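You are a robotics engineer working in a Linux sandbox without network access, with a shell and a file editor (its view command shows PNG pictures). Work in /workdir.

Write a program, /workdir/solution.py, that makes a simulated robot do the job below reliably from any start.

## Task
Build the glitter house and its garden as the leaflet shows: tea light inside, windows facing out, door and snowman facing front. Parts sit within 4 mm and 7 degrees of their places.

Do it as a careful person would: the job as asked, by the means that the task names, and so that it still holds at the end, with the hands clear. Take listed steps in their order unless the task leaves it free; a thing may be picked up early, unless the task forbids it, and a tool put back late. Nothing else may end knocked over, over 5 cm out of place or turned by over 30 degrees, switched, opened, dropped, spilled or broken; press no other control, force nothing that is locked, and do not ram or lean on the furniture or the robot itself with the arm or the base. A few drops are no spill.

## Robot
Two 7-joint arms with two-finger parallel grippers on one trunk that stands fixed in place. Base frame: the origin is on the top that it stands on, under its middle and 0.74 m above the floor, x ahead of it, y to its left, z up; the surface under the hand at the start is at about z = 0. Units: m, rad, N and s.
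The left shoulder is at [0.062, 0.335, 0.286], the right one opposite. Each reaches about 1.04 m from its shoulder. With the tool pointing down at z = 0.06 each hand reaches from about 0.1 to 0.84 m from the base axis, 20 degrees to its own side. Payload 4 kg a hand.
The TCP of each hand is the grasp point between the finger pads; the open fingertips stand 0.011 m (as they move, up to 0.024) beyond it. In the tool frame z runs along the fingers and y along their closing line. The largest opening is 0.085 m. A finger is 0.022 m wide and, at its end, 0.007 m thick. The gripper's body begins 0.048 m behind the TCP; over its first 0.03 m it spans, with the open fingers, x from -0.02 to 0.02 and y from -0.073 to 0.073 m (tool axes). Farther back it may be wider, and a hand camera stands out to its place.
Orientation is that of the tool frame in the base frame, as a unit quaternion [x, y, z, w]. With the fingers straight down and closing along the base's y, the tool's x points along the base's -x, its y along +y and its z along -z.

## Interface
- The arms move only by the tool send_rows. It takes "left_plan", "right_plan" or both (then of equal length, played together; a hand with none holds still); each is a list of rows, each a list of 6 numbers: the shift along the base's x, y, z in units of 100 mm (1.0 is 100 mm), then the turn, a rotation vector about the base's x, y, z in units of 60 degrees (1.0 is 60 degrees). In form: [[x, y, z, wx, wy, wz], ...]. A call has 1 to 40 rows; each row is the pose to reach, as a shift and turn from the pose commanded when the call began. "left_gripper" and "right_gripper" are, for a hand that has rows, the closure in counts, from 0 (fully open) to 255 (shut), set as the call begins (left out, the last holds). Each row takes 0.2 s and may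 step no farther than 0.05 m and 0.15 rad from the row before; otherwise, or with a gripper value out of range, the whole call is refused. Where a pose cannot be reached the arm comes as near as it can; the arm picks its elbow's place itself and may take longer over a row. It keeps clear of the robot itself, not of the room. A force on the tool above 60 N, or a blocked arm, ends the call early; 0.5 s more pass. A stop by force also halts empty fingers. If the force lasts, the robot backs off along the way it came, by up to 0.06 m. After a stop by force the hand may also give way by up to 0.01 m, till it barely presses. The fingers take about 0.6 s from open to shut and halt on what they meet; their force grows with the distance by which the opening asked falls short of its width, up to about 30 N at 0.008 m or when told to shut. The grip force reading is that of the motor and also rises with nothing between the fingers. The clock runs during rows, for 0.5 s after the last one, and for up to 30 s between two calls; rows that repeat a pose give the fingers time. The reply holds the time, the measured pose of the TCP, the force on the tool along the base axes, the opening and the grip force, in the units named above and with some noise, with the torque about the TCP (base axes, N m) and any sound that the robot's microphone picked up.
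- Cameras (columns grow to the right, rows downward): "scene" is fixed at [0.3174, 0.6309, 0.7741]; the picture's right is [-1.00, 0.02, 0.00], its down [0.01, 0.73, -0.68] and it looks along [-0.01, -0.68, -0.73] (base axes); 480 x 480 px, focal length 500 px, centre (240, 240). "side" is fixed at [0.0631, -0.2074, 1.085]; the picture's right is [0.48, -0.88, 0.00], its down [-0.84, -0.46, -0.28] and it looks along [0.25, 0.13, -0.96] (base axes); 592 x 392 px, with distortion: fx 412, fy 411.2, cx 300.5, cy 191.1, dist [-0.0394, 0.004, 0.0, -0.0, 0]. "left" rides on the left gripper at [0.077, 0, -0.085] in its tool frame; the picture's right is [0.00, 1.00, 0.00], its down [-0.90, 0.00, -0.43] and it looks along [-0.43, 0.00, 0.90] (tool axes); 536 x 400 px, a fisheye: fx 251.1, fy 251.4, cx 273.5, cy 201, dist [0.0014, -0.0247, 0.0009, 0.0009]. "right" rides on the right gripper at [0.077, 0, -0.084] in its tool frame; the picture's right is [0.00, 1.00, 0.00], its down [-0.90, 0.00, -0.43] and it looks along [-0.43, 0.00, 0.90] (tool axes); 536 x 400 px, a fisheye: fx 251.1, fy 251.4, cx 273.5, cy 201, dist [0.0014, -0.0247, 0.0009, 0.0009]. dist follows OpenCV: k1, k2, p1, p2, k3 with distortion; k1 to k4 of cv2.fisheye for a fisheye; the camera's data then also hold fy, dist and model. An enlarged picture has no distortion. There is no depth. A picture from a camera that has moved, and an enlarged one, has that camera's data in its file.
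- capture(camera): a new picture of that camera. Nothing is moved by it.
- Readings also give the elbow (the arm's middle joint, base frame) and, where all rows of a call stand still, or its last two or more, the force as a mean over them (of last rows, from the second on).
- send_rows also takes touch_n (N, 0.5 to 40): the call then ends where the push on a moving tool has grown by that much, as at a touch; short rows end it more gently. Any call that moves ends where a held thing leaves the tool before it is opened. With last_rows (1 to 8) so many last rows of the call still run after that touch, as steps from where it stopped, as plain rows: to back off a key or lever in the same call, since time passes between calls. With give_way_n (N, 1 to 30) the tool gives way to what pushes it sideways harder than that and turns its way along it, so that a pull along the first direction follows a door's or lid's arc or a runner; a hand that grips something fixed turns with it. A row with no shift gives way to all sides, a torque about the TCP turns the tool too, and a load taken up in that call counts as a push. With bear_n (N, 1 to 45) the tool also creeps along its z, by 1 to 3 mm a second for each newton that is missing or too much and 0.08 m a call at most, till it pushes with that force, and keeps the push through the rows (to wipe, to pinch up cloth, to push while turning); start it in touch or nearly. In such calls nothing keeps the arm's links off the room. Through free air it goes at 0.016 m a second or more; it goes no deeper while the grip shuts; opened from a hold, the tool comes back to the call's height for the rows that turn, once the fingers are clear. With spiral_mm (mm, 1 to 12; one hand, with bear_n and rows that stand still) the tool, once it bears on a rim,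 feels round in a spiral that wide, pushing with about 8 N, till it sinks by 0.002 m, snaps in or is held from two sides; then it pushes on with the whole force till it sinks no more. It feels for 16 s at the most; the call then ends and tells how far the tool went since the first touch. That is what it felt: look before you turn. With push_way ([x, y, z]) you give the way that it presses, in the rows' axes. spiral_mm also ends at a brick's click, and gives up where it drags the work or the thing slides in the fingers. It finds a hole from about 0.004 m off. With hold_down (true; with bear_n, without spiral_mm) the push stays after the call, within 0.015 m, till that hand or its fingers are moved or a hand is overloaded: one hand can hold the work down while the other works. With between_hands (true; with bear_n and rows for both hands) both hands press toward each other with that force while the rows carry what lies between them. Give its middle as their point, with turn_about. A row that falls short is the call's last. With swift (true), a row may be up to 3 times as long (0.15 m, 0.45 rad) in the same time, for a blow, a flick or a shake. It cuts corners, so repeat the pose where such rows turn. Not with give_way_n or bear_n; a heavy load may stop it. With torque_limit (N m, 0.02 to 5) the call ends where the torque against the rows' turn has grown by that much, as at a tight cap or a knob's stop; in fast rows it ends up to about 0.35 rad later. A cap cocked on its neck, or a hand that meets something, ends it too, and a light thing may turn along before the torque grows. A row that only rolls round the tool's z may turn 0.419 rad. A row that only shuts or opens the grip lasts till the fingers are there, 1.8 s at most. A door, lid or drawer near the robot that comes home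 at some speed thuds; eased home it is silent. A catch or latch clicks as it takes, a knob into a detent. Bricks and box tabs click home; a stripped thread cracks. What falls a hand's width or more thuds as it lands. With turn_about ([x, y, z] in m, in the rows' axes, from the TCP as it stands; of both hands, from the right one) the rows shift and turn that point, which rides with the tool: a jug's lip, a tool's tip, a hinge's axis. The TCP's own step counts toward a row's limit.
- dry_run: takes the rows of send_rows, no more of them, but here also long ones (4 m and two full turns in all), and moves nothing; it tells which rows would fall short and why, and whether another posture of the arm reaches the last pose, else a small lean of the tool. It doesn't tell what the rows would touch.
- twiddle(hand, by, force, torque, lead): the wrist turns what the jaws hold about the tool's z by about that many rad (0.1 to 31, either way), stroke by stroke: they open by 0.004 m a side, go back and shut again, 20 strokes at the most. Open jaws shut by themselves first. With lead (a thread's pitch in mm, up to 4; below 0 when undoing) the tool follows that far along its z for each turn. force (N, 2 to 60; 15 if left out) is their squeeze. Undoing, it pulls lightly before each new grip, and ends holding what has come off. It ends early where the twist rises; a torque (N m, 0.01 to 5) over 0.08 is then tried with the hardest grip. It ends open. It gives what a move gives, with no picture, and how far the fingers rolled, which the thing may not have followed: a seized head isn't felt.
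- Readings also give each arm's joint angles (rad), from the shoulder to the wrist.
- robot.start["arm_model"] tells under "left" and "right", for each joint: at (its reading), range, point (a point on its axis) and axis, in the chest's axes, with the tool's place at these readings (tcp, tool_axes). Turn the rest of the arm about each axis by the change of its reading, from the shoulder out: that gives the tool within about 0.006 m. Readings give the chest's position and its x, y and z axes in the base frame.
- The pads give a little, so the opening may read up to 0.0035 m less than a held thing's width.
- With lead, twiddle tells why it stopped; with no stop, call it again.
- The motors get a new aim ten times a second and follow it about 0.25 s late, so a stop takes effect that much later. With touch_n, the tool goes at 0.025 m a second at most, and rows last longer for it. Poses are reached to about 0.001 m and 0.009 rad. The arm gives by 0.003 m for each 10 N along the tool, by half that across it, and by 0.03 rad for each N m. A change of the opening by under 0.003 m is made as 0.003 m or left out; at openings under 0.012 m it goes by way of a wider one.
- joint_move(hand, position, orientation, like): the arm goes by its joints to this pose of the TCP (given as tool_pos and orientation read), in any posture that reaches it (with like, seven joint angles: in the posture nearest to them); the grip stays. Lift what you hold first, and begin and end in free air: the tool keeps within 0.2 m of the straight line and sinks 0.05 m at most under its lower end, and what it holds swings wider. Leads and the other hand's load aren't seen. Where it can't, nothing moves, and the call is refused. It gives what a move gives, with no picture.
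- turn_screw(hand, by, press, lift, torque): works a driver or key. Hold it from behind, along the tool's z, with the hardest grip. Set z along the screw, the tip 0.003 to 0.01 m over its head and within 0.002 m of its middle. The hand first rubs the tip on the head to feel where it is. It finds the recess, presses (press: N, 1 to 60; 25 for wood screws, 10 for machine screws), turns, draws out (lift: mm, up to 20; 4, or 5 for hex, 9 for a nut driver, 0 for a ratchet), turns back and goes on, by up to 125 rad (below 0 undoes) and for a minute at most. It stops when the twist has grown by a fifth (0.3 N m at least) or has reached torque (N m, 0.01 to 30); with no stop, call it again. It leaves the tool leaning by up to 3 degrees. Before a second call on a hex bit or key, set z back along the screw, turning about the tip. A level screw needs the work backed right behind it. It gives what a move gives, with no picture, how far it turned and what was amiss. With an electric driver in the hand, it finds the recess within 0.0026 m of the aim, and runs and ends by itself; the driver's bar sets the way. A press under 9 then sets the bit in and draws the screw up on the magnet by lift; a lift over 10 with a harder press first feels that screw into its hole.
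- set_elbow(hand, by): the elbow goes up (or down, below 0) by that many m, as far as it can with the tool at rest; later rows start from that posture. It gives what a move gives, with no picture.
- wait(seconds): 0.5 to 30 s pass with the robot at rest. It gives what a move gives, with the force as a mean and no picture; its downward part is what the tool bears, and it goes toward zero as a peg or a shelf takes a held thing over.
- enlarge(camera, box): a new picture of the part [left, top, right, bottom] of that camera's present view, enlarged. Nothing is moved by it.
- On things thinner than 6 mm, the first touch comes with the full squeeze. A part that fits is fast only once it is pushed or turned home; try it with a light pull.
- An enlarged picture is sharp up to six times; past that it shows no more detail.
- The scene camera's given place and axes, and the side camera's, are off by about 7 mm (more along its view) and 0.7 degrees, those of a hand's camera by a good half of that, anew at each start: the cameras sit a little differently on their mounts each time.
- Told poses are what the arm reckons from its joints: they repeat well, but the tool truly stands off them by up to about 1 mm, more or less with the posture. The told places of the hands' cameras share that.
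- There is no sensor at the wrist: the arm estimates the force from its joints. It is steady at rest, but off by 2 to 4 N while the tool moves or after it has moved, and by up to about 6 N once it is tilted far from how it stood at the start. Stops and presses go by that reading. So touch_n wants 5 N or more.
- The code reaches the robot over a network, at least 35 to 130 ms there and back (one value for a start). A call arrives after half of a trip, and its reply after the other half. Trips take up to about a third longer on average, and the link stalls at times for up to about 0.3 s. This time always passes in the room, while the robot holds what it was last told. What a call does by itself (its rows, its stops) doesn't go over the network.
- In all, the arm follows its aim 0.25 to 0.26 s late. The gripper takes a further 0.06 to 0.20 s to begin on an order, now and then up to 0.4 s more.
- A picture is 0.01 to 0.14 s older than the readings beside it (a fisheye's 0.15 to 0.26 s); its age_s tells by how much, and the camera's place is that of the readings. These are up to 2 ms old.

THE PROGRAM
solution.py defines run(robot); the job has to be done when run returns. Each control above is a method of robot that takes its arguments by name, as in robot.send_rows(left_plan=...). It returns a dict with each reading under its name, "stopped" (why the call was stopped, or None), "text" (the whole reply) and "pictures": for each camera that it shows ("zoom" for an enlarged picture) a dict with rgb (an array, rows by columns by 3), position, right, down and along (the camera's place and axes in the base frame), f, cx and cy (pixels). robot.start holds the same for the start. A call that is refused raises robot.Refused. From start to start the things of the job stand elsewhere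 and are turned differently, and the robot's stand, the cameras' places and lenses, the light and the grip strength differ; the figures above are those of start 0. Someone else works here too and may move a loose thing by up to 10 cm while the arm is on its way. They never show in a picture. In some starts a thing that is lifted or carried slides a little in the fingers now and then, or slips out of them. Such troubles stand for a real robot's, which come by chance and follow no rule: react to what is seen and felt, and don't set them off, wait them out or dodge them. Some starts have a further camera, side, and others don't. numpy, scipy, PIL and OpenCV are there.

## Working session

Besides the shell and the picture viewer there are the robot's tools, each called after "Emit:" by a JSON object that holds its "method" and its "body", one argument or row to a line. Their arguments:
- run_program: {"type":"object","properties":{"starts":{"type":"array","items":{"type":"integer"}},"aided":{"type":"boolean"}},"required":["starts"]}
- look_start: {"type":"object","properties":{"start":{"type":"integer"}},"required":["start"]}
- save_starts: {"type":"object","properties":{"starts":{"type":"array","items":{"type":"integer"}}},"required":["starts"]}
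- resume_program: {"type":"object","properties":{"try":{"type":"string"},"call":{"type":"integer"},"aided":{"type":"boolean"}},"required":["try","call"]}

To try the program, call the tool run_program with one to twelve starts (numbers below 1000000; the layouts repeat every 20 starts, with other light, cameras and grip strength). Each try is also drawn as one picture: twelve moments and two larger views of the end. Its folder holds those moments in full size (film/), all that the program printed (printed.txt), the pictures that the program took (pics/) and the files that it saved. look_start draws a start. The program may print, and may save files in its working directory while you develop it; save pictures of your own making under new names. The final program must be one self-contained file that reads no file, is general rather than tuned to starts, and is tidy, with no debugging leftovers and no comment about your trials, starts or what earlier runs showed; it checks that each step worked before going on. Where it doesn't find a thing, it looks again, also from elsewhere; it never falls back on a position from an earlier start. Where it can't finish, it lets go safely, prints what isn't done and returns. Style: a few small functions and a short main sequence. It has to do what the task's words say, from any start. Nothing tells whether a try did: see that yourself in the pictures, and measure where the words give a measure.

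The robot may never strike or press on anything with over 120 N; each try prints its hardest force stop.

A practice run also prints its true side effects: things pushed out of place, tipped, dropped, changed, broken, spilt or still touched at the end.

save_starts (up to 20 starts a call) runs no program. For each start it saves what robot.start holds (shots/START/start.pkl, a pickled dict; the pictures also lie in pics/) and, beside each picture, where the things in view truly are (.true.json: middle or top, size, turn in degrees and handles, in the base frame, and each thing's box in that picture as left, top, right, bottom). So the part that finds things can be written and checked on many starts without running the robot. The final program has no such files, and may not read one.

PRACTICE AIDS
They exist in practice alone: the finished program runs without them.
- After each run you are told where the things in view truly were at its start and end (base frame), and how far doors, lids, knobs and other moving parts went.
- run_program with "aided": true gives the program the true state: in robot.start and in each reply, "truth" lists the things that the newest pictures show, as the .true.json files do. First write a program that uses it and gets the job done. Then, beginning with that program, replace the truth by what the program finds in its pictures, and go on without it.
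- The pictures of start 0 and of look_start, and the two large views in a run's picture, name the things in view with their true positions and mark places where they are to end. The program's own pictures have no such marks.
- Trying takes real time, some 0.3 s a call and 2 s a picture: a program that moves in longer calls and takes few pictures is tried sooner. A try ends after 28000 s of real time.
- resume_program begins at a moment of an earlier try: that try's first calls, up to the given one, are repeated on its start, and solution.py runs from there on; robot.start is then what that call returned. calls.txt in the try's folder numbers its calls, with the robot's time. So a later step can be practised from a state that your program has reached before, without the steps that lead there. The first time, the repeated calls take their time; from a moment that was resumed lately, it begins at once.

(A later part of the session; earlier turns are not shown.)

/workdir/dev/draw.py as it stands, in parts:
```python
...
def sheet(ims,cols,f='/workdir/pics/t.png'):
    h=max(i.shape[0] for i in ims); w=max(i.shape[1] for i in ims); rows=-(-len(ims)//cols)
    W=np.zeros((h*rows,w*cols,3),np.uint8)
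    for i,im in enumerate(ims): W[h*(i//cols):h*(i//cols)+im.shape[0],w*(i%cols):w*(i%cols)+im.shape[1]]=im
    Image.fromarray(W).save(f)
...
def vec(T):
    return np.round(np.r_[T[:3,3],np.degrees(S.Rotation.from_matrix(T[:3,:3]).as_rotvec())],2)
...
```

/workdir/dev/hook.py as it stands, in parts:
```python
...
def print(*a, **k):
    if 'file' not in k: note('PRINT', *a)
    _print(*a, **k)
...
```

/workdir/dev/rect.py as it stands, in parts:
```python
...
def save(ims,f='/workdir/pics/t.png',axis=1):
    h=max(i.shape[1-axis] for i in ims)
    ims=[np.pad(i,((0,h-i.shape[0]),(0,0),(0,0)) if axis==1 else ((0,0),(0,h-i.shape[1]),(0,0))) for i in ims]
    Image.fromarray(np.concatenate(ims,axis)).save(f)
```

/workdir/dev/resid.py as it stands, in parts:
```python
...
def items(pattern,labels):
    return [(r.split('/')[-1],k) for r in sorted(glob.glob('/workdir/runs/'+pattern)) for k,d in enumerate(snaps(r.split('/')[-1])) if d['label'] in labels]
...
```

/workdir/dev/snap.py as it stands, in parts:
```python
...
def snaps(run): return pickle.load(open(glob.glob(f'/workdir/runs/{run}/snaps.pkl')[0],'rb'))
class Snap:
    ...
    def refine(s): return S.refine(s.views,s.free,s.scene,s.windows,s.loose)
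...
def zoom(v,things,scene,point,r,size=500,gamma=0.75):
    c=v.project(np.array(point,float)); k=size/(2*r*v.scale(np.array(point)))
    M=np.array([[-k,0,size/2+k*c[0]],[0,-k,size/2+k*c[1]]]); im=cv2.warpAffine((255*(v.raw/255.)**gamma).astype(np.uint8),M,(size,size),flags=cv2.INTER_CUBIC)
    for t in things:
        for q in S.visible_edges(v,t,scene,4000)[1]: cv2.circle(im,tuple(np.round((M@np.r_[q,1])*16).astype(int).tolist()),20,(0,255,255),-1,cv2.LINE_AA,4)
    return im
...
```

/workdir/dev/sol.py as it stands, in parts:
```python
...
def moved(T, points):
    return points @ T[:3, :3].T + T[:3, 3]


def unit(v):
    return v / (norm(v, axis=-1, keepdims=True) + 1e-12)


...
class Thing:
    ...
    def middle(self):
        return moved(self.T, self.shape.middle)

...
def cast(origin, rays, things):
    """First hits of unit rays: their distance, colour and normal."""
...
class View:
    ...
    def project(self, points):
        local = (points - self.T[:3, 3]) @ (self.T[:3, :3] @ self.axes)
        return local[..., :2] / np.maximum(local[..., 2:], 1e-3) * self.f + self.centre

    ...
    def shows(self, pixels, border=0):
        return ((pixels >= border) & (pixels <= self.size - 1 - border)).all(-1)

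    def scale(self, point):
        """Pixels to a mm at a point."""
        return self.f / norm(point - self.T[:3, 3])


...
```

```bash
cd /workdir; cat dev/hook.py dev/snap.py dev/fitp.py dev/f_head.py dev/lg.sh dev/ed.py dev/build.py; ls runs runs/013* | head -50
```

```text
# ---- development hook: logs only
import pickle, sys, time, traceback
LOG, SNAPS, STATE = open('log.txt', 'w'), [], {'t': 0, 'n': 0, 'truth': {}, 'cell': None}
NAMES = {'tea light': 'battery tea light', 'roof': 'house roof', 'base': 'snowy base', 'left wall': 'side wall', 'right wall': 'side wall', 'left fence': 'picket fence', 'right fence': 'picket fence'}
def note(*a): print(f"{STATE['n']:4d} {STATE['t']:6.1f}", *a, file=LOG, flush=True)
def v6(T): return np.round(np.r_[T[:3, 3], Rotation.from_matrix(T[:3, :3]).as_rotvec(degrees=True)], 1).tolist()
def true_off(t):
    name = NAMES.get(t.name, t.name.replace('left ', '').replace('right ', ''))
    c = [q for q in STATE['truth'] if q['name'] == name]
    if not c: return ''
    m = moved(t.T, t.shape.middle * ((0, 0, 1) if 'head' in name else 1)); q = min(c, key=lambda q: norm(np.array(q['centre']) * 1000 - m))
    return f"true{np.round(np.array(q['centre']) * 1000 - m, 1).tolist()} y{q['yaw']}/{np.degrees(np.arctan2(t.T[1, 0], t.T[0, 0])):.0f} t{q['tilt']}/{angle(t.T[:3, 2], UP):.1f}"
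_call = Arm.call
def call(self, control, **k):
    try: r = _call(self, control, **k)
    except Trouble as e: note('REFUSED', str(e)[:200]); raise
    STATE['n'] += 1; STATE['t'] = r.get('t', STATE['t'])
    if control == 'enlarge': STATE['truth'] = r.get('truth', {})
    if control == 'dry_run' and 'fall short' in r['text']: note('  dry:', r['text'][:170])
    if control in ('send_rows', 'joint_move'):
        s = self.side; snd = [l for l in r['text'].split('\n') if 'sound' in l or 'hear' in l]
        rows = k.get(s + '_plan')
        if rows:
            w = np.array(rows[-1]); G = frame(self.T[:3, 3] + w[:3] * 100, Rotation.from_rotvec(w[3:] * np.pi / 3).as_matrix() @ self.T[:3, :3])
            A = frame(np.array(r[s + '_tool_pos']) * 1000, Rotation.from_quat(r[s + '_orientation']).as_matrix())
            if not r['stopped'] and (norm((G - A)[:3, 3]) > 3 or turn_between(G, A) > 2): note('  SHORT', np.round((A - G)[:3, 3], 1), round(turn_between(G, A), 1), np.round(np.degrees(r[s + '_joint angles'])), len(rows))
        if r['stopped'] or snd or 'touch_n' in k or k.get(s + '_gripper') == 255 or control == 'joint_move':
            note(' ', control, s, 'gap', round(r[s + '_finger_gap'] * 1000, 1), 'F', r[s + '_force'], 'z', round(r[s + '_tool_pos'][2] * 1000, 1), r['stopped'] or '', snd or '')
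    return r
Arm.call = call
def snap(label, views, free, scene, windows, loose):
    things = list(scene) + [t for t, _ in free if t not in scene]
    vs = [dict(jpg=cv2.imencode('.jpg', v.raw, [1, 96, cv2.IMWRITE_JPEG_SAMPLING_FACTOR, cv2.IMWRITE_JPEG_SAMPLING_FACTOR_444])[1], told=v.told, T=v.T, axes=v.axes, f=v.f, centre=v.centre, side=v.arm.side, white=v.arm.white, state=v.state) for v in views]
    SNAPS.append(dict(label=label, n=STATE['n'], views=vs, things=[(t.name, t.T, t.carrier.name if isinstance(t.carrier, Thing) else None) for t in things],
                      free=[(t.name, s) for t, s in free], windows=windows, loose=[([views.index(v) for v in g], s) for g, s in loose]))
_view = Cell.view
def view(self, *a):
    v = _view(self, *a); v.state = [(b.T, b.gap, b.elbow) for b in self.arms]; STATE['cell'] = self; return v
Cell.view = view
_refine = refine
def refine(views, free, scene, windows=(5, 2.5, 1.2, 0.6), loose=()):
    label = sys._getframe(1).f_code.co_name; label = sys._getframe(2).f_code.co_name if label == 'fit' else label; label = label.replace('fit_closely', 'examine'); before = [t.T for t, _ in free]; cams = [g[0].T for g, _ in loose]
    new = not (SNAPS and STATE.get('last') is views[-1])
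    if new and (len(views) < 5 or label == 'calibrate'): snap(label, views, free, scene, windows, loose)
    STATE['last'] = views[-1]
    out = _refine(views, free, scene, windows, loose)
    p = free[-1][0]; rel = ''
    if label == 'measure':
        plan = sys._getframe(2).f_locals['plan']; w = v6(inv(plan.support.T @ plan.seat) @ p.T); rel = f' seat{w[:5] if p.round else w}'
    if label != 'examine': note(f'#{len(SNAPS) - 1}', label, ' | '.join(f"{t.name} {s:.2f}" + (f" d{v6(inv(b) @ t.T)} {true_off(t)}" if t is p else f" {true_off(t).split(' y')[0]}") for (t, _), b, s in zip(free, before, out)) + rel)
    else: STATE.setdefault('edges', []).append(round(float(out[-1]), 2))
    return out
def logged(cls, name, text):
    old = getattr(cls, name)
    def new(self, *a, **k):
        try: r = old(self, *a, **k)
        except Trouble as e: note(name, 'RAISED', type(e).__name__, getattr(e.args[0], 'name', e.args[0])); raise
        note(name, text(self, r, *a)); return r
    setattr(cls, name, new)
logged(Cell, 'spot', lambda s, r, t, *a: f'{t.name} {r:.2f} {v6(t.T)}')
logged(Cell, 'fit_closely', lambda s, r, t, v: f"#{len(SNAPS) - 1} examine {t.name} {max(STATE.pop('edges'))} {len(v)}v {r} col {colour_fit(t, v, s.scene):.2f} {v6(t.T)} {true_off(t)}")
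logged(Builder, 'choose', lambda s, p, t: f"{t.name} {p.arm.side} on {p.support.name} lean {angle((t.T @ p.grip.T)[:3, 2], -UP):.0f}/{angle((p.support.T @ p.seat @ p.grip.T)[:3, 2], -UP):.0f} grip {np.round(moved(p.grip.T, UP * (fingertip(p.grip.width) - 11))).tolist()}")
logged(Builder, 'pick', lambda s, r, t, p: t.name)
logged(Builder, 'place', lambda s, r, t, p: t.name)
logged(Builder, 'install', lambda s, r, t: f'{t.name} DONE off {np.round(min(t.offset(t.support, q) for q in t.seats), 1).tolist()}')
_print = print
def print(*a, **k):
    if 'file' not in k: note('PRINT', *a)
    _print(*a, **k)
logged(Cell, 'find_again', lambda s, r, t: t.name)
_run = run
def run(robot):
    t0 = time.time()
    try: _run(robot)
    except Exception: note(traceback.format_exc()); print(traceback.format_exc()[-400:])
    finally:
        pickle.dump(SNAPS, open('snaps.pkl', 'wb')); note('END real', round(time.time() - t0), 'cpu', round(time.process_time()))
from draw import *
import pickle,glob,functools
class R: start=pickle.load(open('/workdir/shots/0/start.pkl','rb'))
CELL=S.Cell(R)
SHAPES={t.name:t.shape for t in [CELL.base,*CELL.racks,*CELL.parts,CELL.table]}
SHAPES.update({'leaflet':S.leaflet_shape(),'tray':S.Shape([(S.UNKNOWN,S.box((-141,141),(-123,123),(0,70)))],10),'room wall':S.Shape([(S.CREAM,S.box((0,50),(-900,900),(0,700)))])})
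@functools.lru_cache(20)
def snaps(run): return pickle.load(open(glob.glob(f'/workdir/runs/{run}/snaps.pkl')[0],'rb'))
class Snap:
    def __init__(s,run,k):
        d=s.d=snaps(run)[k]; s.label=d['label']; s.views=[]; arms={h:S.Arm(R,h) for h in('left','right')}
        for q in d['views']:
            for a,(T,g,e) in zip(arms.values(),q['state']): a.T,a.gap,a.elbow=T,g,e
            v=S.View.__new__(S.View); v.raw=cv2.imdecode(q['jpg'],1); v.told,v.local,v.axes,v.f,v.centre=(q[k] for k in('told','T','axes','f','centre')); v.size=np.array(v.raw.shape[1::-1])
            v.arm=arms[q['side']]; v.arm.white=q['white']; v.robot_parts=[p for a in arms.values() for p in a.parts()]+S.trunk(); v.state=q['state']; s.views.append(v)
        s.arms=arms; s.by={n:S.Thing(n,SHAPES[n],T) for n,T,c in d['things']}
        for p in CELL.parts:
            if p.name in s.by: s.by[p.name].rests,s.by[p.name].freedom,s.by[p.name].round=p.rests,p.freedom,p.round
        for n,T,c in d['things']:
            if c in s.by: s.by[n].put(T,s.by[c])
        s.scene=list(s.by.values()); s.free=[(s.by[n],sp) for n,sp in d['free']]; s.loose=[([s.views[i] for i in g],sp) for g,sp in d['loose']]; s.windows=d['windows']
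    def refine(s): return S.refine(s.views,s.free,s.scene,s.windows,s.loose)
    def show(s,size=760,things=None,crop=None,plain=False): return [overlay(v,[] if plain else things or [t for t,_ in s.free],s.scene,size,crop=crop) for v in s.views]
def zoom(v,things,scene,point,r,size=500,gamma=0.75):
    c=v.project(np.array(point,float)); k=size/(2*r*v.scale(np.array(point)))
    M=np.array([[-k,0,size/2+k*c[0]],[0,-k,size/2+k*c[1]]]); im=cv2.warpAffine((255*(v.raw/255.)**gamma).astype(np.uint8),M,(size,size),flags=cv2.INTER_CUBIC)
    for t in things:
        for q in S.visible_edges(v,t,scene,4000)[1]: cv2.circle(im,tuple(np.round((M@np.r_[q,1])*16).astype(int).tolist()),20,(0,255,255),-1,cv2.LINE_AA,4)
    return im
if __name__=='__main__':
    ims=[]
    for a in sys.argv[2:]:
        run,k=(sys.argv[1],a) if ':' not in a else a.split(':')
        s=Snap(run,int(k)); print(s.label,np.round(s.refine(),2)); ims+=s.show(760 if len(sys.argv)<4 else 500)
    sheet(ims,2 if len(ims)<3 else 4 if len(ims)>6 or len(ims)==4 else 3)
# coordinate descent on the dimensions of a model, over saved views
from snap import *
from snap import snaps
import re,os
from multiprocessing import Pool
def cases(name,labels,pats,most):
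    out=[]
    for f in sorted(sum((glob.glob(f'/workdir/runs/{p}*/log.txt') for p in pats),[])):
        run=f.split('/')[-2]; seen=set()
        for l in open(f):
            m=re.search(r'#(\d+) (\w+) (?:.*\| )?'+name+r' (\d\.\d\d) d\[.*?\] true(\[.*?\])',l)
            if m and m[2] in labels and float(m[3])>0.45 and S.norm(eval(m[4]))<5 and m[1] not in seen: seen.add(m[1]); out.append((run,int(m[1])))
    out=[out[i] for i in np.unique(np.linspace(0,len(out)-1,most).astype(int))]; L=[]
    for run,k in out:
        s=Snap(run,k); s.loose=[(s.views[1:],(2,2,2,.3,.3,.3))]*(len(s.views)>1); sh=s.refine(); t=s.by[name]; s.cams=[v.T for v in s.views]
        for v in s.views: v.rgb=functools.lru_cache(4)(v.rgb)
        if sh[-1]>0.45: L.append((s,t,t.T))
    return L
def score(args):
    try: shape=MAKE(**args); tot=0
    except Exception: return 0
    for s,t,T in L:
        t.shape=shape; t.T=T
        for v,c in zip(s.views,s.cams): v.local=c
        S.refine(s.views,[(t,t.freedom)],s.scene,(1.5,0.7),s.loose)
        for v in s.views:
            p,m,n,q=S.match_edges(v,t,s.scene,0.8,900)
            if len(q): e=np.sum((v.project(S.moved(t.T,p))-m)*n,1)/v.scale(t.middle()); tot+=np.sum(np.minimum(q/0.25,1)*np.exp(-0.5*(e/0.3)**2))/(len(q)+8)/len(s.views)
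    return tot/len(L)
def fit(name,make,P,labels=('examine','check'),pats=('011','012'),most=12,steps=(1,0.5)):
    global L,MAKE
    MAKE=make; L=cases(name,labels,pats,most); best=score(P); print(len(L),'cases',round(best,3),flush=True)
    with Pool(2) as pool:
        for d in steps:
            for k in P:
                for _ in range(4):
                    Q=[{**P,k:round(P[k]+e,2)} for e in(-d,d)]; r=pool.map(score,Q)
                    if max(r)<=best+0.0005: break
                    best,P=max(r),Q[int(np.argmax(r))]
            print(round(best,3),P,flush=True)
from fitp import *
from sol import *
def head(r0,r1,z1,r2,z2,r3,z3,r4,b0,b1,br,cr,top):
    return Shape([(CREAM,lathe([(r0,0),(r1,z1),(r2,z2),(r3,z3),(r4,b0)])),(BLACK,lathe([(br,b0),(br,b1)])),(BLACK,lathe([(cr,b1),(cr,top)]))],1.4)
def body(p,z0,r0,r1,z1,r2,z2,r3,z3,r4,z4,s0,s1,z5,q,top):
    return Shape([(WOOD,lathe([(p-1,0),(p,1),(p,z0)],12)),(WOOD,lathe([(q,z5),(q,top-2),(q-.9,top)],12)),(CREAM,lathe([(r0,z0),(r1,z1),(r2,z2),(r3,z3),(r4,z4)])),(RED,lathe([(s0,z4),(s1,z5)]))],1.6)
fit('snowman head',head,dict(br=12,cr=7.5,b0=17.2,b1=19,top=30,r0=6.5,r1=10,z1=4,r2=11,z2=9,r3=10.3,z3=13.5,r4=8.3),steps=(.6,.3),labels=('examine','check','measure'))
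fit('snowman body',body,dict(p=4,z0=11.5,r0=9.8,r1=13.8,z1=17.5,r2=15,z2=24,r3=13.8,z3=30.5,r4=9.5,z4=37,s0=10.8,s1=10,z5=40,q=2.5,top=49),steps=(1,.5,.3),labels=('examine','check','measure'))
# dev/lg.sh RUN from-pattern count : compact log excerpt
grep -m1 -A${3:-20} -- "$2" runs/$1/log.txt | sed -e 's/, /,/g' -e 's/-0\.0\b/0/g' -e 's/\b0\.0\b/0/g' -e 's/send_rows //' -e 's/measure //' -e 's/  */ /g' -e 's/; the commanded pose.*//' -e 's/stopped in row/row/' | cut -c1-${4:-230}
def sub(f,a,b,n=1):
    f=f if '/' in f else [p for p in __import__('glob').glob('/workdir/src/*.py') if p.split('/')[-1].startswith(f)][0]
    s=open(f).read(); assert a in s,(f,a); open(f,'w').write(s.replace(a,b) if n==0 else s.replace(a,b,n))
def between(f,a,b,new):
    f=f if '/' in f else [p for p in __import__('glob').glob('/workdir/src/*.py') if p.split('/')[-1].startswith(f)][0]
    s=open(f).read(); i=s.index(a); j=s.index(b,i+1) if b else len(s); open(f,'w').write(s[:i]+new+s[j:])
import glob,sys
src=''.join(open(f).read() for f in sorted(glob.glob('/workdir/src/*.py')))
open('/workdir/dev/sol.py','w').write(src)
extra=''.join(open(f).read() for f in sys.argv[2:])
if len(sys.argv)>1: open('/workdir/solution.py','w').write(src+extra)
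runs:
002_start0
003_start0
004_start0
005_start0
006_start7
007_start1
007_start12
007_start16
007_start18
007_start30
007_start9
008_start7
008_start8
009_start20
010_start41
010_start42
010_start44
010_start45
010_start46
010_start49
010_start50
010_start52
010_start54
010_start56
010_start58
010_start59
011_start13
011_start15
011_start3
011_start7
012_start1
012_start13
012_start15
012_start3
012_start7
012_start8
013_start1
013_start13
013_start3
013_start7
013_start8

runs/013_start1:
calls.txt
film
film.png
log.txt
pics
printed.txt
```

```bash
cd /workdir; cat dev/draw.py; bash dev/lg.sh 013_start3 "choose left fence" 40 250
```

```text
import sys; sys.path.insert(0,'/workdir/dev')
import sol as S, numpy as np, cv2, json
from PIL import Image
def overlay(v,things,scene=None,size=None,gamma=0.75,crop=None):
    k=2; im=cv2.resize((255*(v.raw/255.)**gamma).astype(np.uint8),None,fx=k,fy=k,interpolation=cv2.INTER_CUBIC)
    for t in things:
        p,px,n,a,b=S.visible_edges(v,t,list(scene or things)+([t] if scene and t not in scene else []),4000)
        for q in px: cv2.circle(im,(int(round((q[0]*k+0.5)*16)),int(round((q[1]*k+0.5)*16))),14,(0,255,255),-1,cv2.LINE_AA,4)
    if crop is not None:
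        c=v.project(crop.middle())*k; r=int(crop.shape.radius*v.scale(crop.middle())*k*1.15)
        im=cv2.getRectSubPix(im,(2*r,2*r),(float(c[0]),float(c[1])))
    im=np.ascontiguousarray(im[::-1,::-1])
    return cv2.resize(im,(size,size*im.shape[0]//im.shape[1]),interpolation=cv2.INTER_AREA) if size else im
def sheet(ims,cols,f='/workdir/pics/t.png'):
    h=max(i.shape[0] for i in ims); w=max(i.shape[1] for i in ims); rows=-(-len(ims)//cols)
    W=np.zeros((h*rows,w*cols,3),np.uint8)
    for i,im in enumerate(ims): W[h*(i//cols):h*(i//cols)+im.shape[0],w*(i%cols):w*(i%cols)+im.shape[1]]=im
    Image.fromarray(W).save(f)
def load(f):
    p=json.load(open(f.replace('.png','.json'))); p['rgb']=np.array(Image.open(f).convert('RGB')); return p
def vec(T):
    return np.round(np.r_[T[:3,3],np.degrees(S.Rotation.from_matrix(T[:3,:3]).as_rotvec())],2)
np.set_printoptions(suppress=True,linewidth=200)
 561 901.3 choose left fence left on base lean 0/0 grip [-36.0,0,35.0]
 565 909.5 #79 check wall rack 0.76 | left fence 0.57 d[0.3,1.7,0,-0.1,0,0.1] true[-1.0,-0.3,0.1] y-91.0/-91 t0/0.1
 569 915.1 left gap 3.2 F [-1.8,-0.6,0.3] z 54.1 
 570 916.7 pick left fence
 577 932.7 #80 base 0.91 true[0.3,0.3,0.1] | left fence 0.75 d[1.0,0,-0.4,0,-0.1,0] true[0.4,0,1.2] y-91.0/-91 t0/0.3 seat[1.0,-0.4,19.8,0.4,-0.1,-0.1]
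 580 937.3 left gap 2.8 F [-0.9,-2.3,2.2] z 55.1 
 582 937.3 #81 base 0.72 true[0.2,0.3,0.3] | left fence 0.59 d[-0.2,0,-0.3,0,-0.1,0] true[-0.1,-0.3,1.0] y-91.0/-91 t0/0.3 seat[-0.4,-0.2,-0.8,-0.3,0,-0.1]
 586 941.2 #82 base 0.72 true[0.2,0.6,0.5] | left fence 0.52 d[0.4,0,1.7,-0.1,0.3,0.4] true[-0.1,0.1,-0.7] y-91.0/-91 t0/0.5 seat[-0.3,-0.2,1.1,-0.4,0.3,0.3]
 586 941.2 place left fence
 586 941.2 install left fence DONE off [1.1,0.5]
 593 958.8 choose right fence right on base lean 15/15 grip [14.0,0,37.0]
 597 967.7 #83 check wall rack 0.56 | right fence 0.62 d[-1.2,0.9,0,-0.1,0,-0.3] true[-1.7,-1.2,0.1] y-91.0/-91 t0/0.1
 601 973.4 right gap 2.8 F [-2.7,0.1,2.9] z 56.9 
 602 975.1 pick right fence
 609 991.6 #84 base 0.70 true[0.1,-0.2,0.4] | right fence 0.73 d[2.4,0,-1.5,0,0.2,0] true[0,1.8,1.0] y-91.0/-91 t0/0.1 seat[3.3,-0.3,18.2,0.1,0.1,0.1]
 613 994.0 #85 base 0.79 true[-0.3,-0.2,0.4] | right fence 0.72 d[-0.2,0,-0.2,0,0,0] true[-0.6,1.4,1.3] y-91.0/-91 t0/0.1 seat[-0.1,-0.2,19.9,0,0.1,0.2]
 616 998.0 right gap 2.8 F [0.6,-0.8,1.5] z 71.2 row 5 (right hand): the force on the tool changed by as much as was asked
 618 998.0 #86 base 0.66 true[-0.2,-0.6,1.0] | right fence 0.59 d[-0.6,0,-0.2,0,0.4,0] true[0.3,1.4,2.0] y-91.0/-91 t0/0.5 seat[-0.8,0.1,12.9,0.2,0.5,0.2]
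 621 999.6 #87 base 0.75 true[-0.1,0,0.9] | right fence 0.74 d[0.6,0,-0.2,0,0,0] true[0,1.1,1.8] y-91.0/-91 t0/0.5 seat[-0.7,0.5,20.0,0.2,0.4,0.3]
 624 1003.7 right gap 2.8 F [-1.2,0.1,1.8] z 70.8 row 5 (right hand): the force on the tool changed by as much as was asked
 626 1003.7 #88 base 0.48 true[-0.4,-0.1,1.0] | right fence 0.68 d[-0.5,0,0.3,0,0.5,0] true[-0.4,1.2,2.3] y-91.0/-91 t1/0.9 seat[-0.6,-0.4,12.6,0.1,0.9,0.3]
 629 1005.3 #89 base 0.76 true[0.1,0.2,0.8] | right fence 0.72 d[0.4,0,-0.5,0,-0.2,0] true[0,1.1,2.0] y-91.0/-91 t0/0.5 seat[-0.8,0.7,19.7,0.1,0.5,0.1]
 632 1009.4 right gap 2.8 F [-0.2,-0.4,1.7] z 69.9 row 5 (right hand): the force on the tool changed by as much as was asked
 634 1009.4 #90 base 0.71 true[-0.3,-0.3,1.0] | right fence 0.63 d[-0.5,0,0.4,0,0.5,0] true[-0.6,1.3,1.5] y-91.0/-91 t0/0.4 seat[1.8,-0.2,11.4,0.2,0.4,0]
 637 1011.1 #91 base 0.79 true[0.2,0.2,1.1] | right fence 0.75 d[0.3,0,-0.4,0,0,0] true[0.3,1.1,2.1] y-91.0/-91 t0/0.4 seat[1.2,-0.5,21.0,0.1,0.4,0]
 641 1013.5 #92 base 0.82 true[0,0.3,1.2] | right fence 0.69 d[0.3,0,0.2,0,0,0] true[0.1,1.6,1.6] y-91.0/-91 t0/0.3 seat[-0.1,-0.6,20.5,0,-0.3,0]
 644 1017.4 right gap 2.8 F [-0.8,-0.4,1.9] z 71.7 row 4 (right hand): the force on the tool changed by as much as was asked
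 646 1017.4 #93 base 0.64 true[0.1,-0.2,1.0] | right fence 0.63 d[-1.0,0,0.3,0,0.3,0] true[0.3,1.3,1.7] y-91.0/-91 t0/0.2 seat[-1.1,-0.6,13.3,0,0.2,0]
 649 1019.0 #94 base 0.79 true[0.3,0.2,0.9] | right fence 0.72 d[0.6,0,-0.2,0,-0.1,0] true[0.1,1.3,1.8] y-91.0/-91 t0/0.1 seat[-1.4,-0.3,20.0,0,0.1,0]
 652 1023.1 right gap 2.8 F [-0.8,-0.2,1.1] z 71.0 row 5 (right hand): the force on the tool changed by as much as was asked
 654 1023.1 #95 base 0.68 true[-0.2,-0.7,1.2] | right fence 0.65 d[-0.6,0,0.4,0,0.3,0] true[0.5,1.4,2.1] y-91.0/-91 t1/0.7 seat[-0.8,-0.2,13.0,0,0.7,0.2]
 657 1024.8 #96 base 0.75 true[0,0.2,0.8] | right fence 0.73 d[0.6,0,-0.1,0,-0.1,0] true[0,1.2,1.9] y-91.0/-91 t1/0.7 seat[-0.9,0.6,19.8,0,0.8,0]
 660 1028.8 right gap 2.8 F [0.8,-0.1,0.3] z 70.9 row 5 (right hand): the force on the tool changed by as much as was asked
 662 1028.8 #97 base 0.67 true[0,0.1,1.0] | right fence 0.53 d[-0.2,0,0,0,0.2,0] true[-0.3,1.5,1.4] y-91.0/-91 t1/1.0 seat[-0.5,0.1,12.5,0.4,0.9,0.2]
 664 1031.4 place RAISED Trouble the right fence does not go in
 664 1031.4 PRINT right fence: the right fence does not go in
 670 1037.8 #98 base 0.83 true[0.5,0.4,1.1] | right fence 0.74 d[0.3,0,-0.3,0,-0.1,0] true[0.9,1.5,2.5] y-92.0/-91 t0/0.5 seat[0.7,-0.8,19.6,-0.1,-0.4,-0.3]
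 673 1041.9 right gap 2.8 F [-0.2,0.1,0.7] z 71.2 row 5 (right hand): the force on the tool changed by as much as was asked
 675 1041.9 #99 base 0.69 true[0.1,0.3,1.2] | right fence 0.60 d[-0.3,0,0.1,0,0.2,0] true[0,1.7,2.5] y-91.0/-91 t0/0.4 seat[0.6,-0.3,12.6,0,0.4,-0.1]
 678 1043.6 #100 base 0.77 true[0,0.6,1.2] | right fence 0.69 d[0.3,0,0.2,0,-0.1,0] true[-0.2,1.7,1.6] y-91.0/-91 t0/0.4 seat[0.6,-0.1,20.6,0.3,0,0]
 681 1047.6 right gap 2.8 F [-0.4,0.4,1.6] z 71.0 row 5 (right hand): the force on the tool changed by as much as was asked
```

View /workdir/runs/013_start3/film.png

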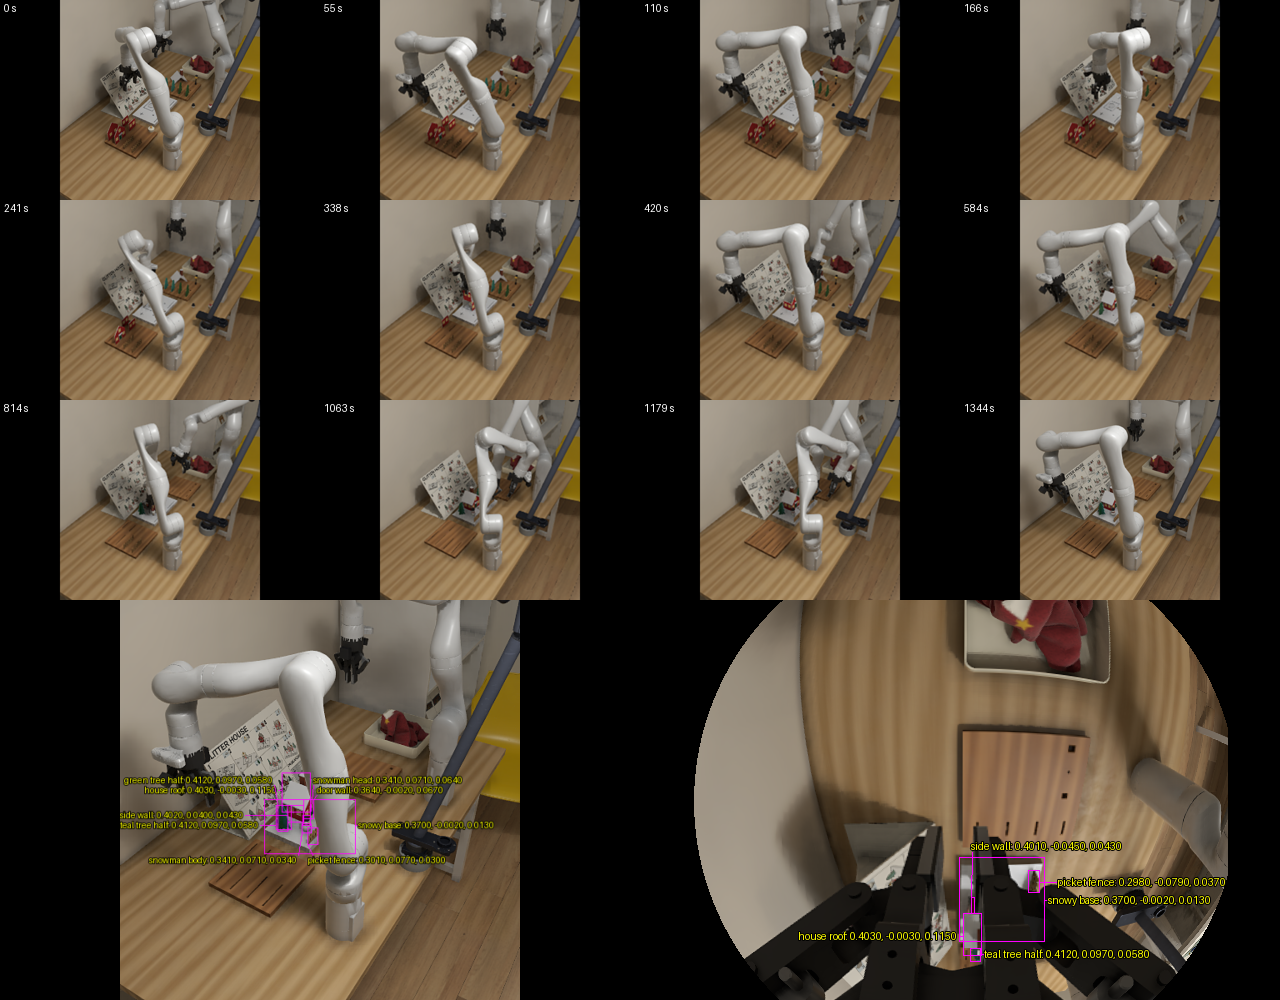

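```bash
cd /workdir/dev; export OMP_NUM_THREADS=1; python3 build.py; python3 snap.py 013_start3 85 2>&1 | tail -3
```

```text
measure [0.8  0.72]
```

View /workdir/pics/t.png

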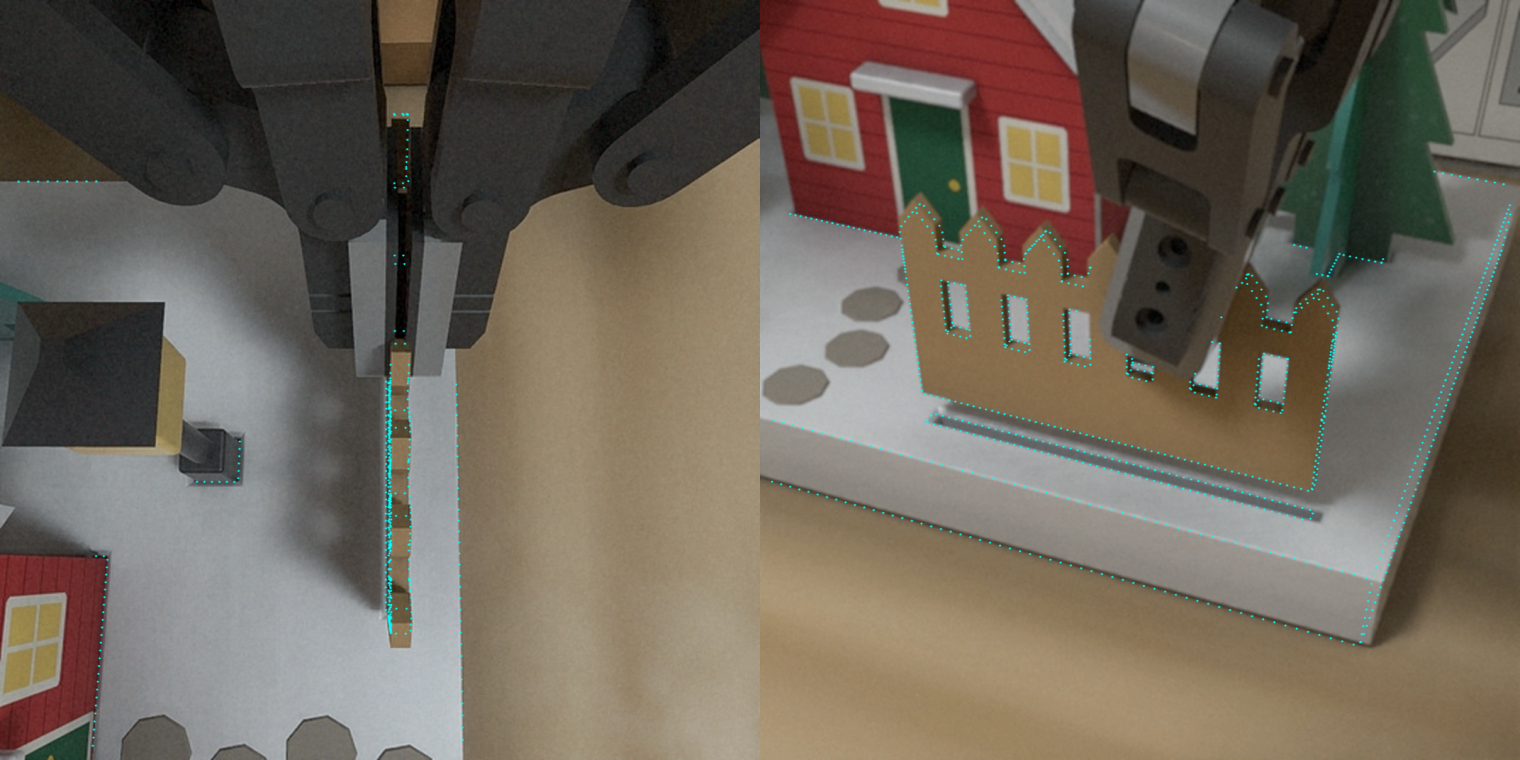

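```bash
cd /workdir/dev; export OMP_NUM_THREADS=1; cat > /tmp/z.py <<'E'
from snap import *
ims=[]
for k in (85,88):
    s=Snap('013_start3',k); print(s.refine()); f=s.by['right fence']; b=s.by['base']
    print([vec(S.inv(v.told@np.eye(4))@v.T) for v in s.views])
    for p in ((-45,0,3),(45,0,3),(45,0,40)):
        ims.append(zoom(s.views[1],[f,b],s.scene,S.moved(f.T,np.array(p,float)),16,380))
    ims.append(zoom(s.views[0],[f,b],s.scene,S.moved(f.T,np.array((-41,0,40),float)),16,380))
sheet(ims,4)
E
PYTHONPATH=. python3 /tmp/z.py 2>&1 | tail
```

```text
Traceback (most recent call last):
  File "/tmp/z.py", line 1, in <module>
    from snap import *
  File "/workdir/dev/snap.py", line 1, in <module>
    from draw import *
  File "/workdir/dev/draw.py", line 2, in <module>
    import sol as S, numpy as np, cv2, json
  File "/workdir/dev/sol.py", line 12, in <module>
    import cv2
ModuleNotFoundError: No module named 'cv2'
```

View /workdir/pics/t.png

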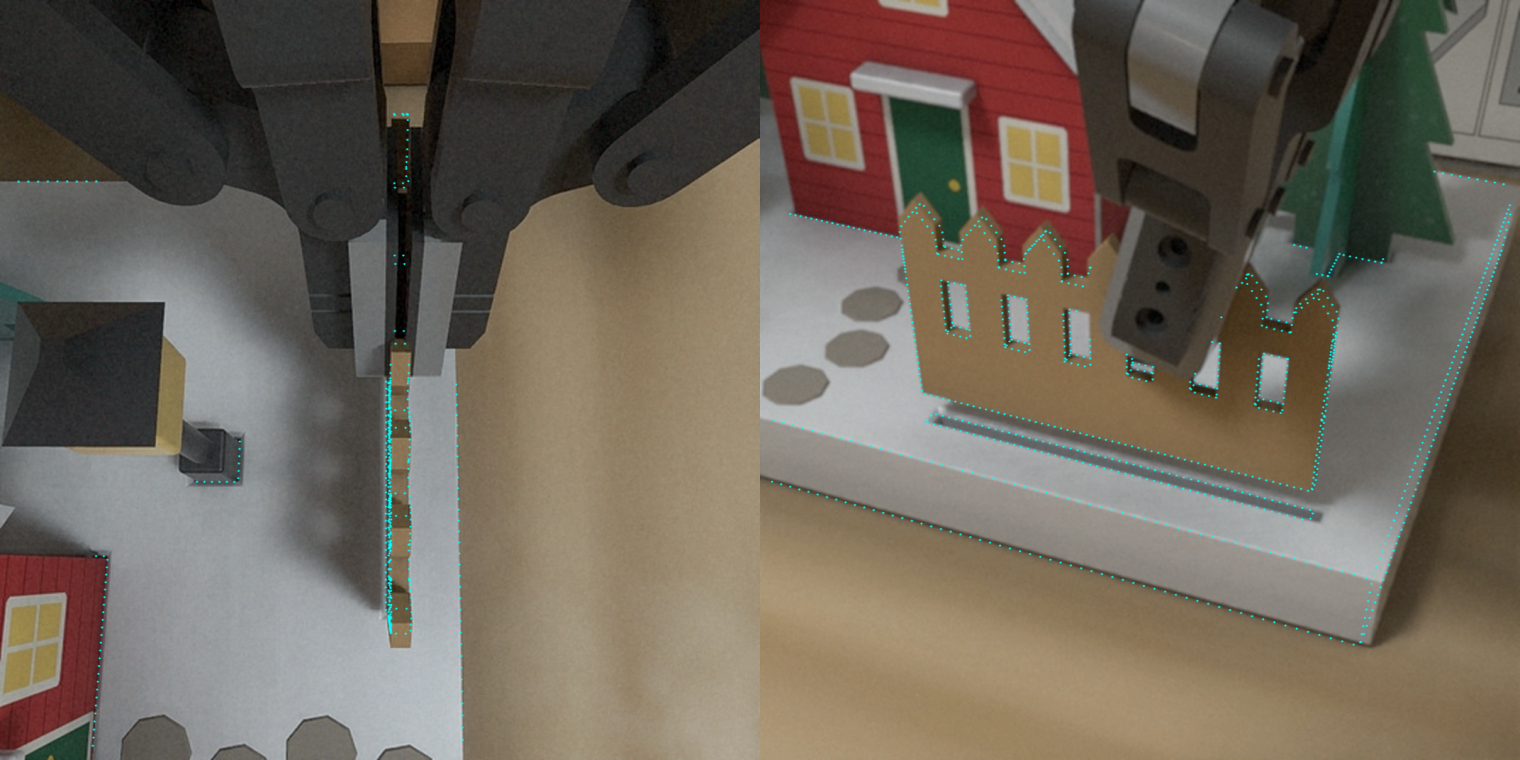

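```bash
cd /workdir/dev; export OMP_NUM_THREADS=1; cp /tmp/z.py z.py; python3 z.py 2>&1 | tail
```

```text
[np.float64(0.7959183673469388), np.float64(0.7214137214137214)]
[array([-4.26,  2.09,  6.1 , -0.46, -0.09, -0.27]), array([-1.99, -4.41, -0.2 ,  0.31,  0.13, -0.05])]
[np.float64(0.6532846715328468), np.float64(0.6969072164948453)]
[array([-4.26,  2.09,  5.98, -0.46, -0.1 , -0.27]), array([-2.  , -4.38,  0.35,  0.29,  0.18, -0.05])]
```

View /workdir/pics/t.png

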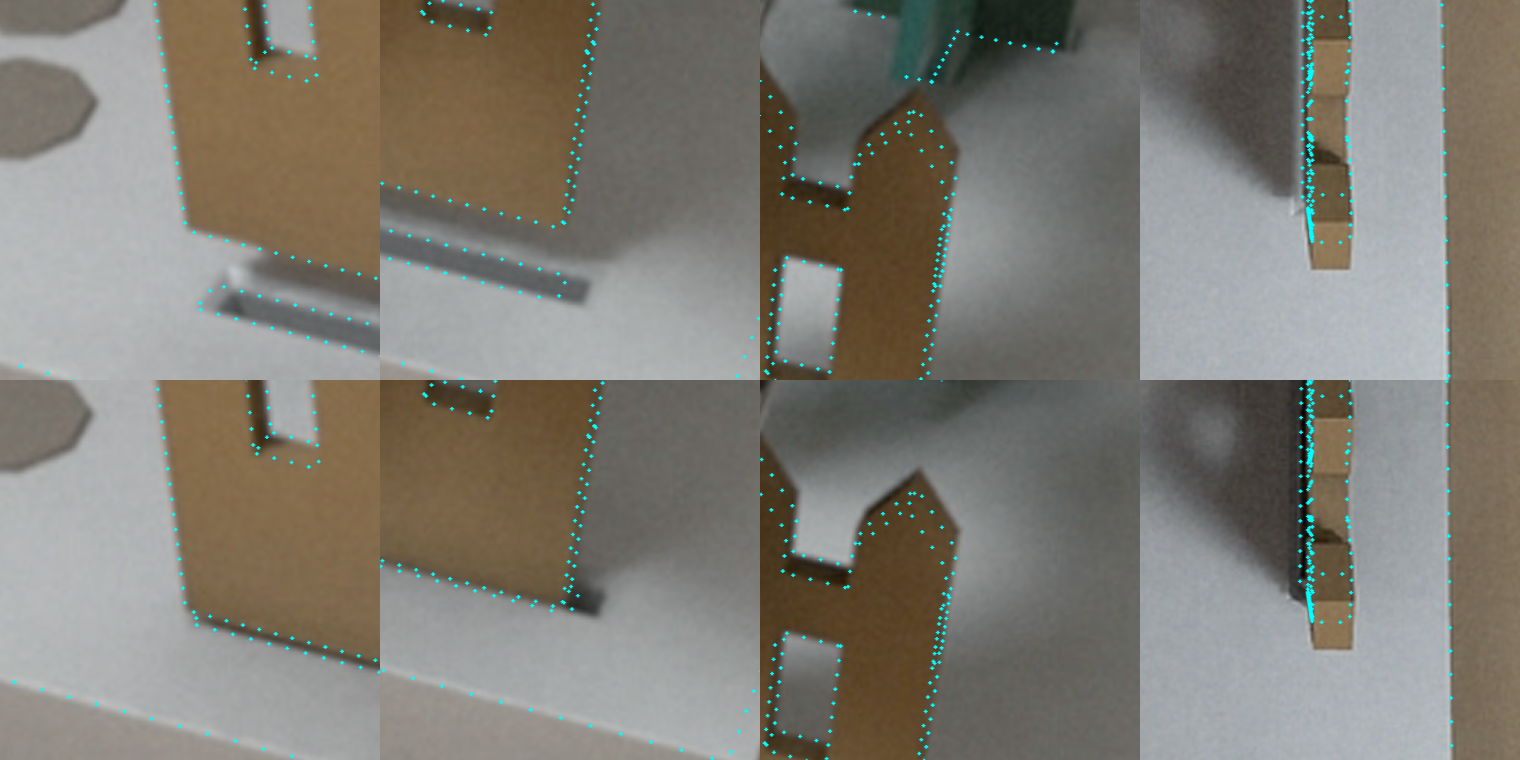

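```bash
cd /workdir/dev; export OMP_NUM_THREADS=1; cat resid.py; cat > rectb.py <<'E'
from snap import *
from snap import snaps
import os
K=6; X,Y=np.meshgrid(np.arange(-146*K,146*K)/K,np.arange(91*K,-91*K,-1)/K); P=np.stack([X,Y,np.full(X.shape,20.)],-1)
acc=np.zeros(X.shape); wt=np.zeros(X.shape)
for run in ['013_start1','013_start13','013_start3','013_start7','013_start8','012_start15','012_start3']:
    for k,d in enumerate(snaps(run)):
        if d['label']!='calibrate': continue
        s=Snap(run,k); b=s.by['base']
        for w in ((12,8,4,2),(2,1,.6)): S.refine(s.views,s.free,s.scene,w,s.loose)
        for v in s.views:
            W=S.moved(b.T,P.reshape(-1,3)); px=v.project(W).reshape(*X.shape,2).astype(np.float32)
            eye=v.T[:3,3]; Ws=W.reshape(*X.shape,3)[::8,::8]; r=S.unit(Ws.reshape(-1,3)-eye)
            free=(S.cast(eye,r,v.robot_parts)[0]>1e5).reshape(Ws.shape[:2]).astype(np.uint8)
            free=cv2.resize(cv2.erode(free,np.ones((9,9))),X.shape[::-1],interpolation=0)
            steep=cv2.resize((-r[:,2]).reshape(Ws.shape[:2]),X.shape[::-1]); sc=v.scale(b.middle())
            w=free*v.shows(px,3)*(steep**6)*sc**2
            g=cv2.remap(v.raw[...,2].astype(np.float32)/v.arm.white[2],px[...,0],px[...,1],cv2.INTER_CUBIC)
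            acc+=w*g; wt+=w
        break
im=acc/(wt+1e-9); np.save('/tmp/base_avg.npy',im)
def prof(x0,x1,y0,y1,ax):
    m=(X>=x0)&(X<=x1)&(Y>=y0)&(Y<=y1); sub=im[np.ix_(m.any(1),m.any(0))]; c=(X[0][m.any(0)] if ax==0 else Y[:,0][m.any(1)]); p=sub.mean(ax); g=np.gradient(cv2.GaussianBlur(p[None],(0,0),2)[0])
    return [round(float(c[i]),1) for i in (g.argmin(),g.argmax())]
print('base x',prof(-146,-130,-50,50,0),prof(130,146,-50,50,0),'y',prof(-100,100,-91,-80,1),prof(-100,100,80,91,1))
for n,(x,y,dx,dy) in dict(front=(0,-2,90.6,3.6),back=(0,66,90.6,3.6),left=(-42.5,32,3.6,60.6),right=(42.5,32,3.6,60.6),t1=(-100,40,26.6,3.6),t2=(-100,40,3.6,26.6),t3=(100,34,26.6,3.6),t4=(100,34,3.6,26.6),fl=(-78,-70,90.6,3.6),fr=(78,-70,90.6,3.6),body=(-72,-30,8.6,8.6),lamp=(68,-28,10.6,10.6)).items():
    o=6*(max(dx,dy)>20)
    print(n,(x,y),'x',prof(x-dx/2-5,x+dx/2+5,*((y-1,y+1) if dx>dy else (y+o-1.5,y+o+3)),0),'y',prof(*((x+o-1.5,x+o+3) if dx>dy else (x-1,x+1)),y-dy/2-5,y+dy/2+5,1))
Image.fromarray(np.clip(im*200,0,255).astype(np.uint8)).resize((1460,910)).save('/workdir/pics/t.png')
E
python3 rectb.py 2>&1 | tail -20
```

```text
# mean displacement of each straight model edge over many snapshots
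from snap import *
from collections import defaultdict
def collect(name,items,window=1.5):
    acc=defaultdict(list)
    for run,k in items:
        s=Snap(run,k)
        ts=[t for t,_ in s.free if name in t.name]
        if not ts: continue
        sh=s.refine(); t=ts[0]
        if sh[[q for q,_ in s.free].index(t)]<0.4: continue
        E=t.shape.edges; idx={tuple(p):i for i,p in enumerate(E[:,:3].round(4))}
        for v in s.views:
            p,m,n,q=S.match_edges(v,t,s.scene,window,3000)
            if not len(p): continue
            P=v.project(S.moved(t.T,p)); r=np.sum((m-P)*n,1)
            J=np.stack([np.sum((v.project(S.moved(t.T,p+0.01*e))-P)*n,1)/0.01 for e in np.eye(3)],1); sc=v.scale(t.middle())
            for pp,rr,jj,qq in zip(p,r,J,q):
                e=E[idx[tuple(pp.round(4))]]; d=e[3:6]*np.sign(e[3:6][np.abs(e[3:6]).argmax()])
                key=(tuple((pp-d*(pp@d)).round(1)+0),tuple(d.round(2)+0),int(np.round(pp@d/120)))
                if qq>0.08: acc[key].append((rr/sc,*(jj/sc),qq,*pp))
    return acc
def report(acc,least=25,thr=0.15):
    for key,rows in sorted(acc.items(),key=lambda kv:kv[0][::-1]):
        a=np.array(rows)
        if len(a)<least: continue
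        r,J,w=a[:,0],a[:,1:4],a[:,4]; x=np.zeros(3)
        for it in range(6):
            ww=w/(1+((r-J@x)/0.3)**2); x=np.linalg.solve(J.T*ww@J+np.eye(3)*0.03*ww.sum(),J.T@(ww*r))
        if S.norm(x)>=thr: print('at',a[:,5:].mean(0).round(1),'dir',np.array(key[1]),'n',len(a),'move',x.round(2),f'mad {np.median(np.abs(r-J@x)):.2f} q {w.mean():.2f}')
def items(pattern,labels):
    return [(r.split('/')[-1],k) for r in sorted(glob.glob('/workdir/runs/'+pattern)) for k,d in enumerate(snaps(r.split('/')[-1])) if d['label'] in labels]
if __name__=='__main__':
    it=items(sys.argv[1],sys.argv[3].split(',')); it=it[::int(sys.argv[4]) if len(sys.argv)>4 else 1]
    report(collect(sys.argv[2],it),thr=float(sys.argv[5]) if len(sys.argv)>5 else 0.15)
base x [-143.5, -139.8] [140.0, 143.5] y [-84.8, -89.2] [88.5, 85.2]
front (0, -2) x [-45.3, 45.3] y [-0.3, -4.0]
back (0, 66) x [-45.5, 45.3] y [67.5, 63.8]
left (-42.5, 32) x [-44.2, -40.5] y [-0.5, 1.3]
right (42.5, 32) x [40.5, 44.2] y [-0.3, 63.8]
t1 (-100, 40) x [-113.7, -86.3] y [41.7, 37.8]
t2 (-100, 40) x [-101.5, -97.8] y [53.2, 26.2]
t3 (100, 34) x [86.3, 113.2] y [35.7, 32.0]
t4 (100, 34) x [97.8, 101.5] y [47.3, 20.2]
fl (-78, -70) x [-124.2, -32.3] y [-68.3, -71.7]
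fr (78, -70) x [32.2, 123.2] y [-68.2, -71.5]
body (-72, -30) x [-76.2, -67.3] y [-25.7, -34.5]
lamp (68, -28) x [62.5, 73.2] y [-22.5, -33.3]
```

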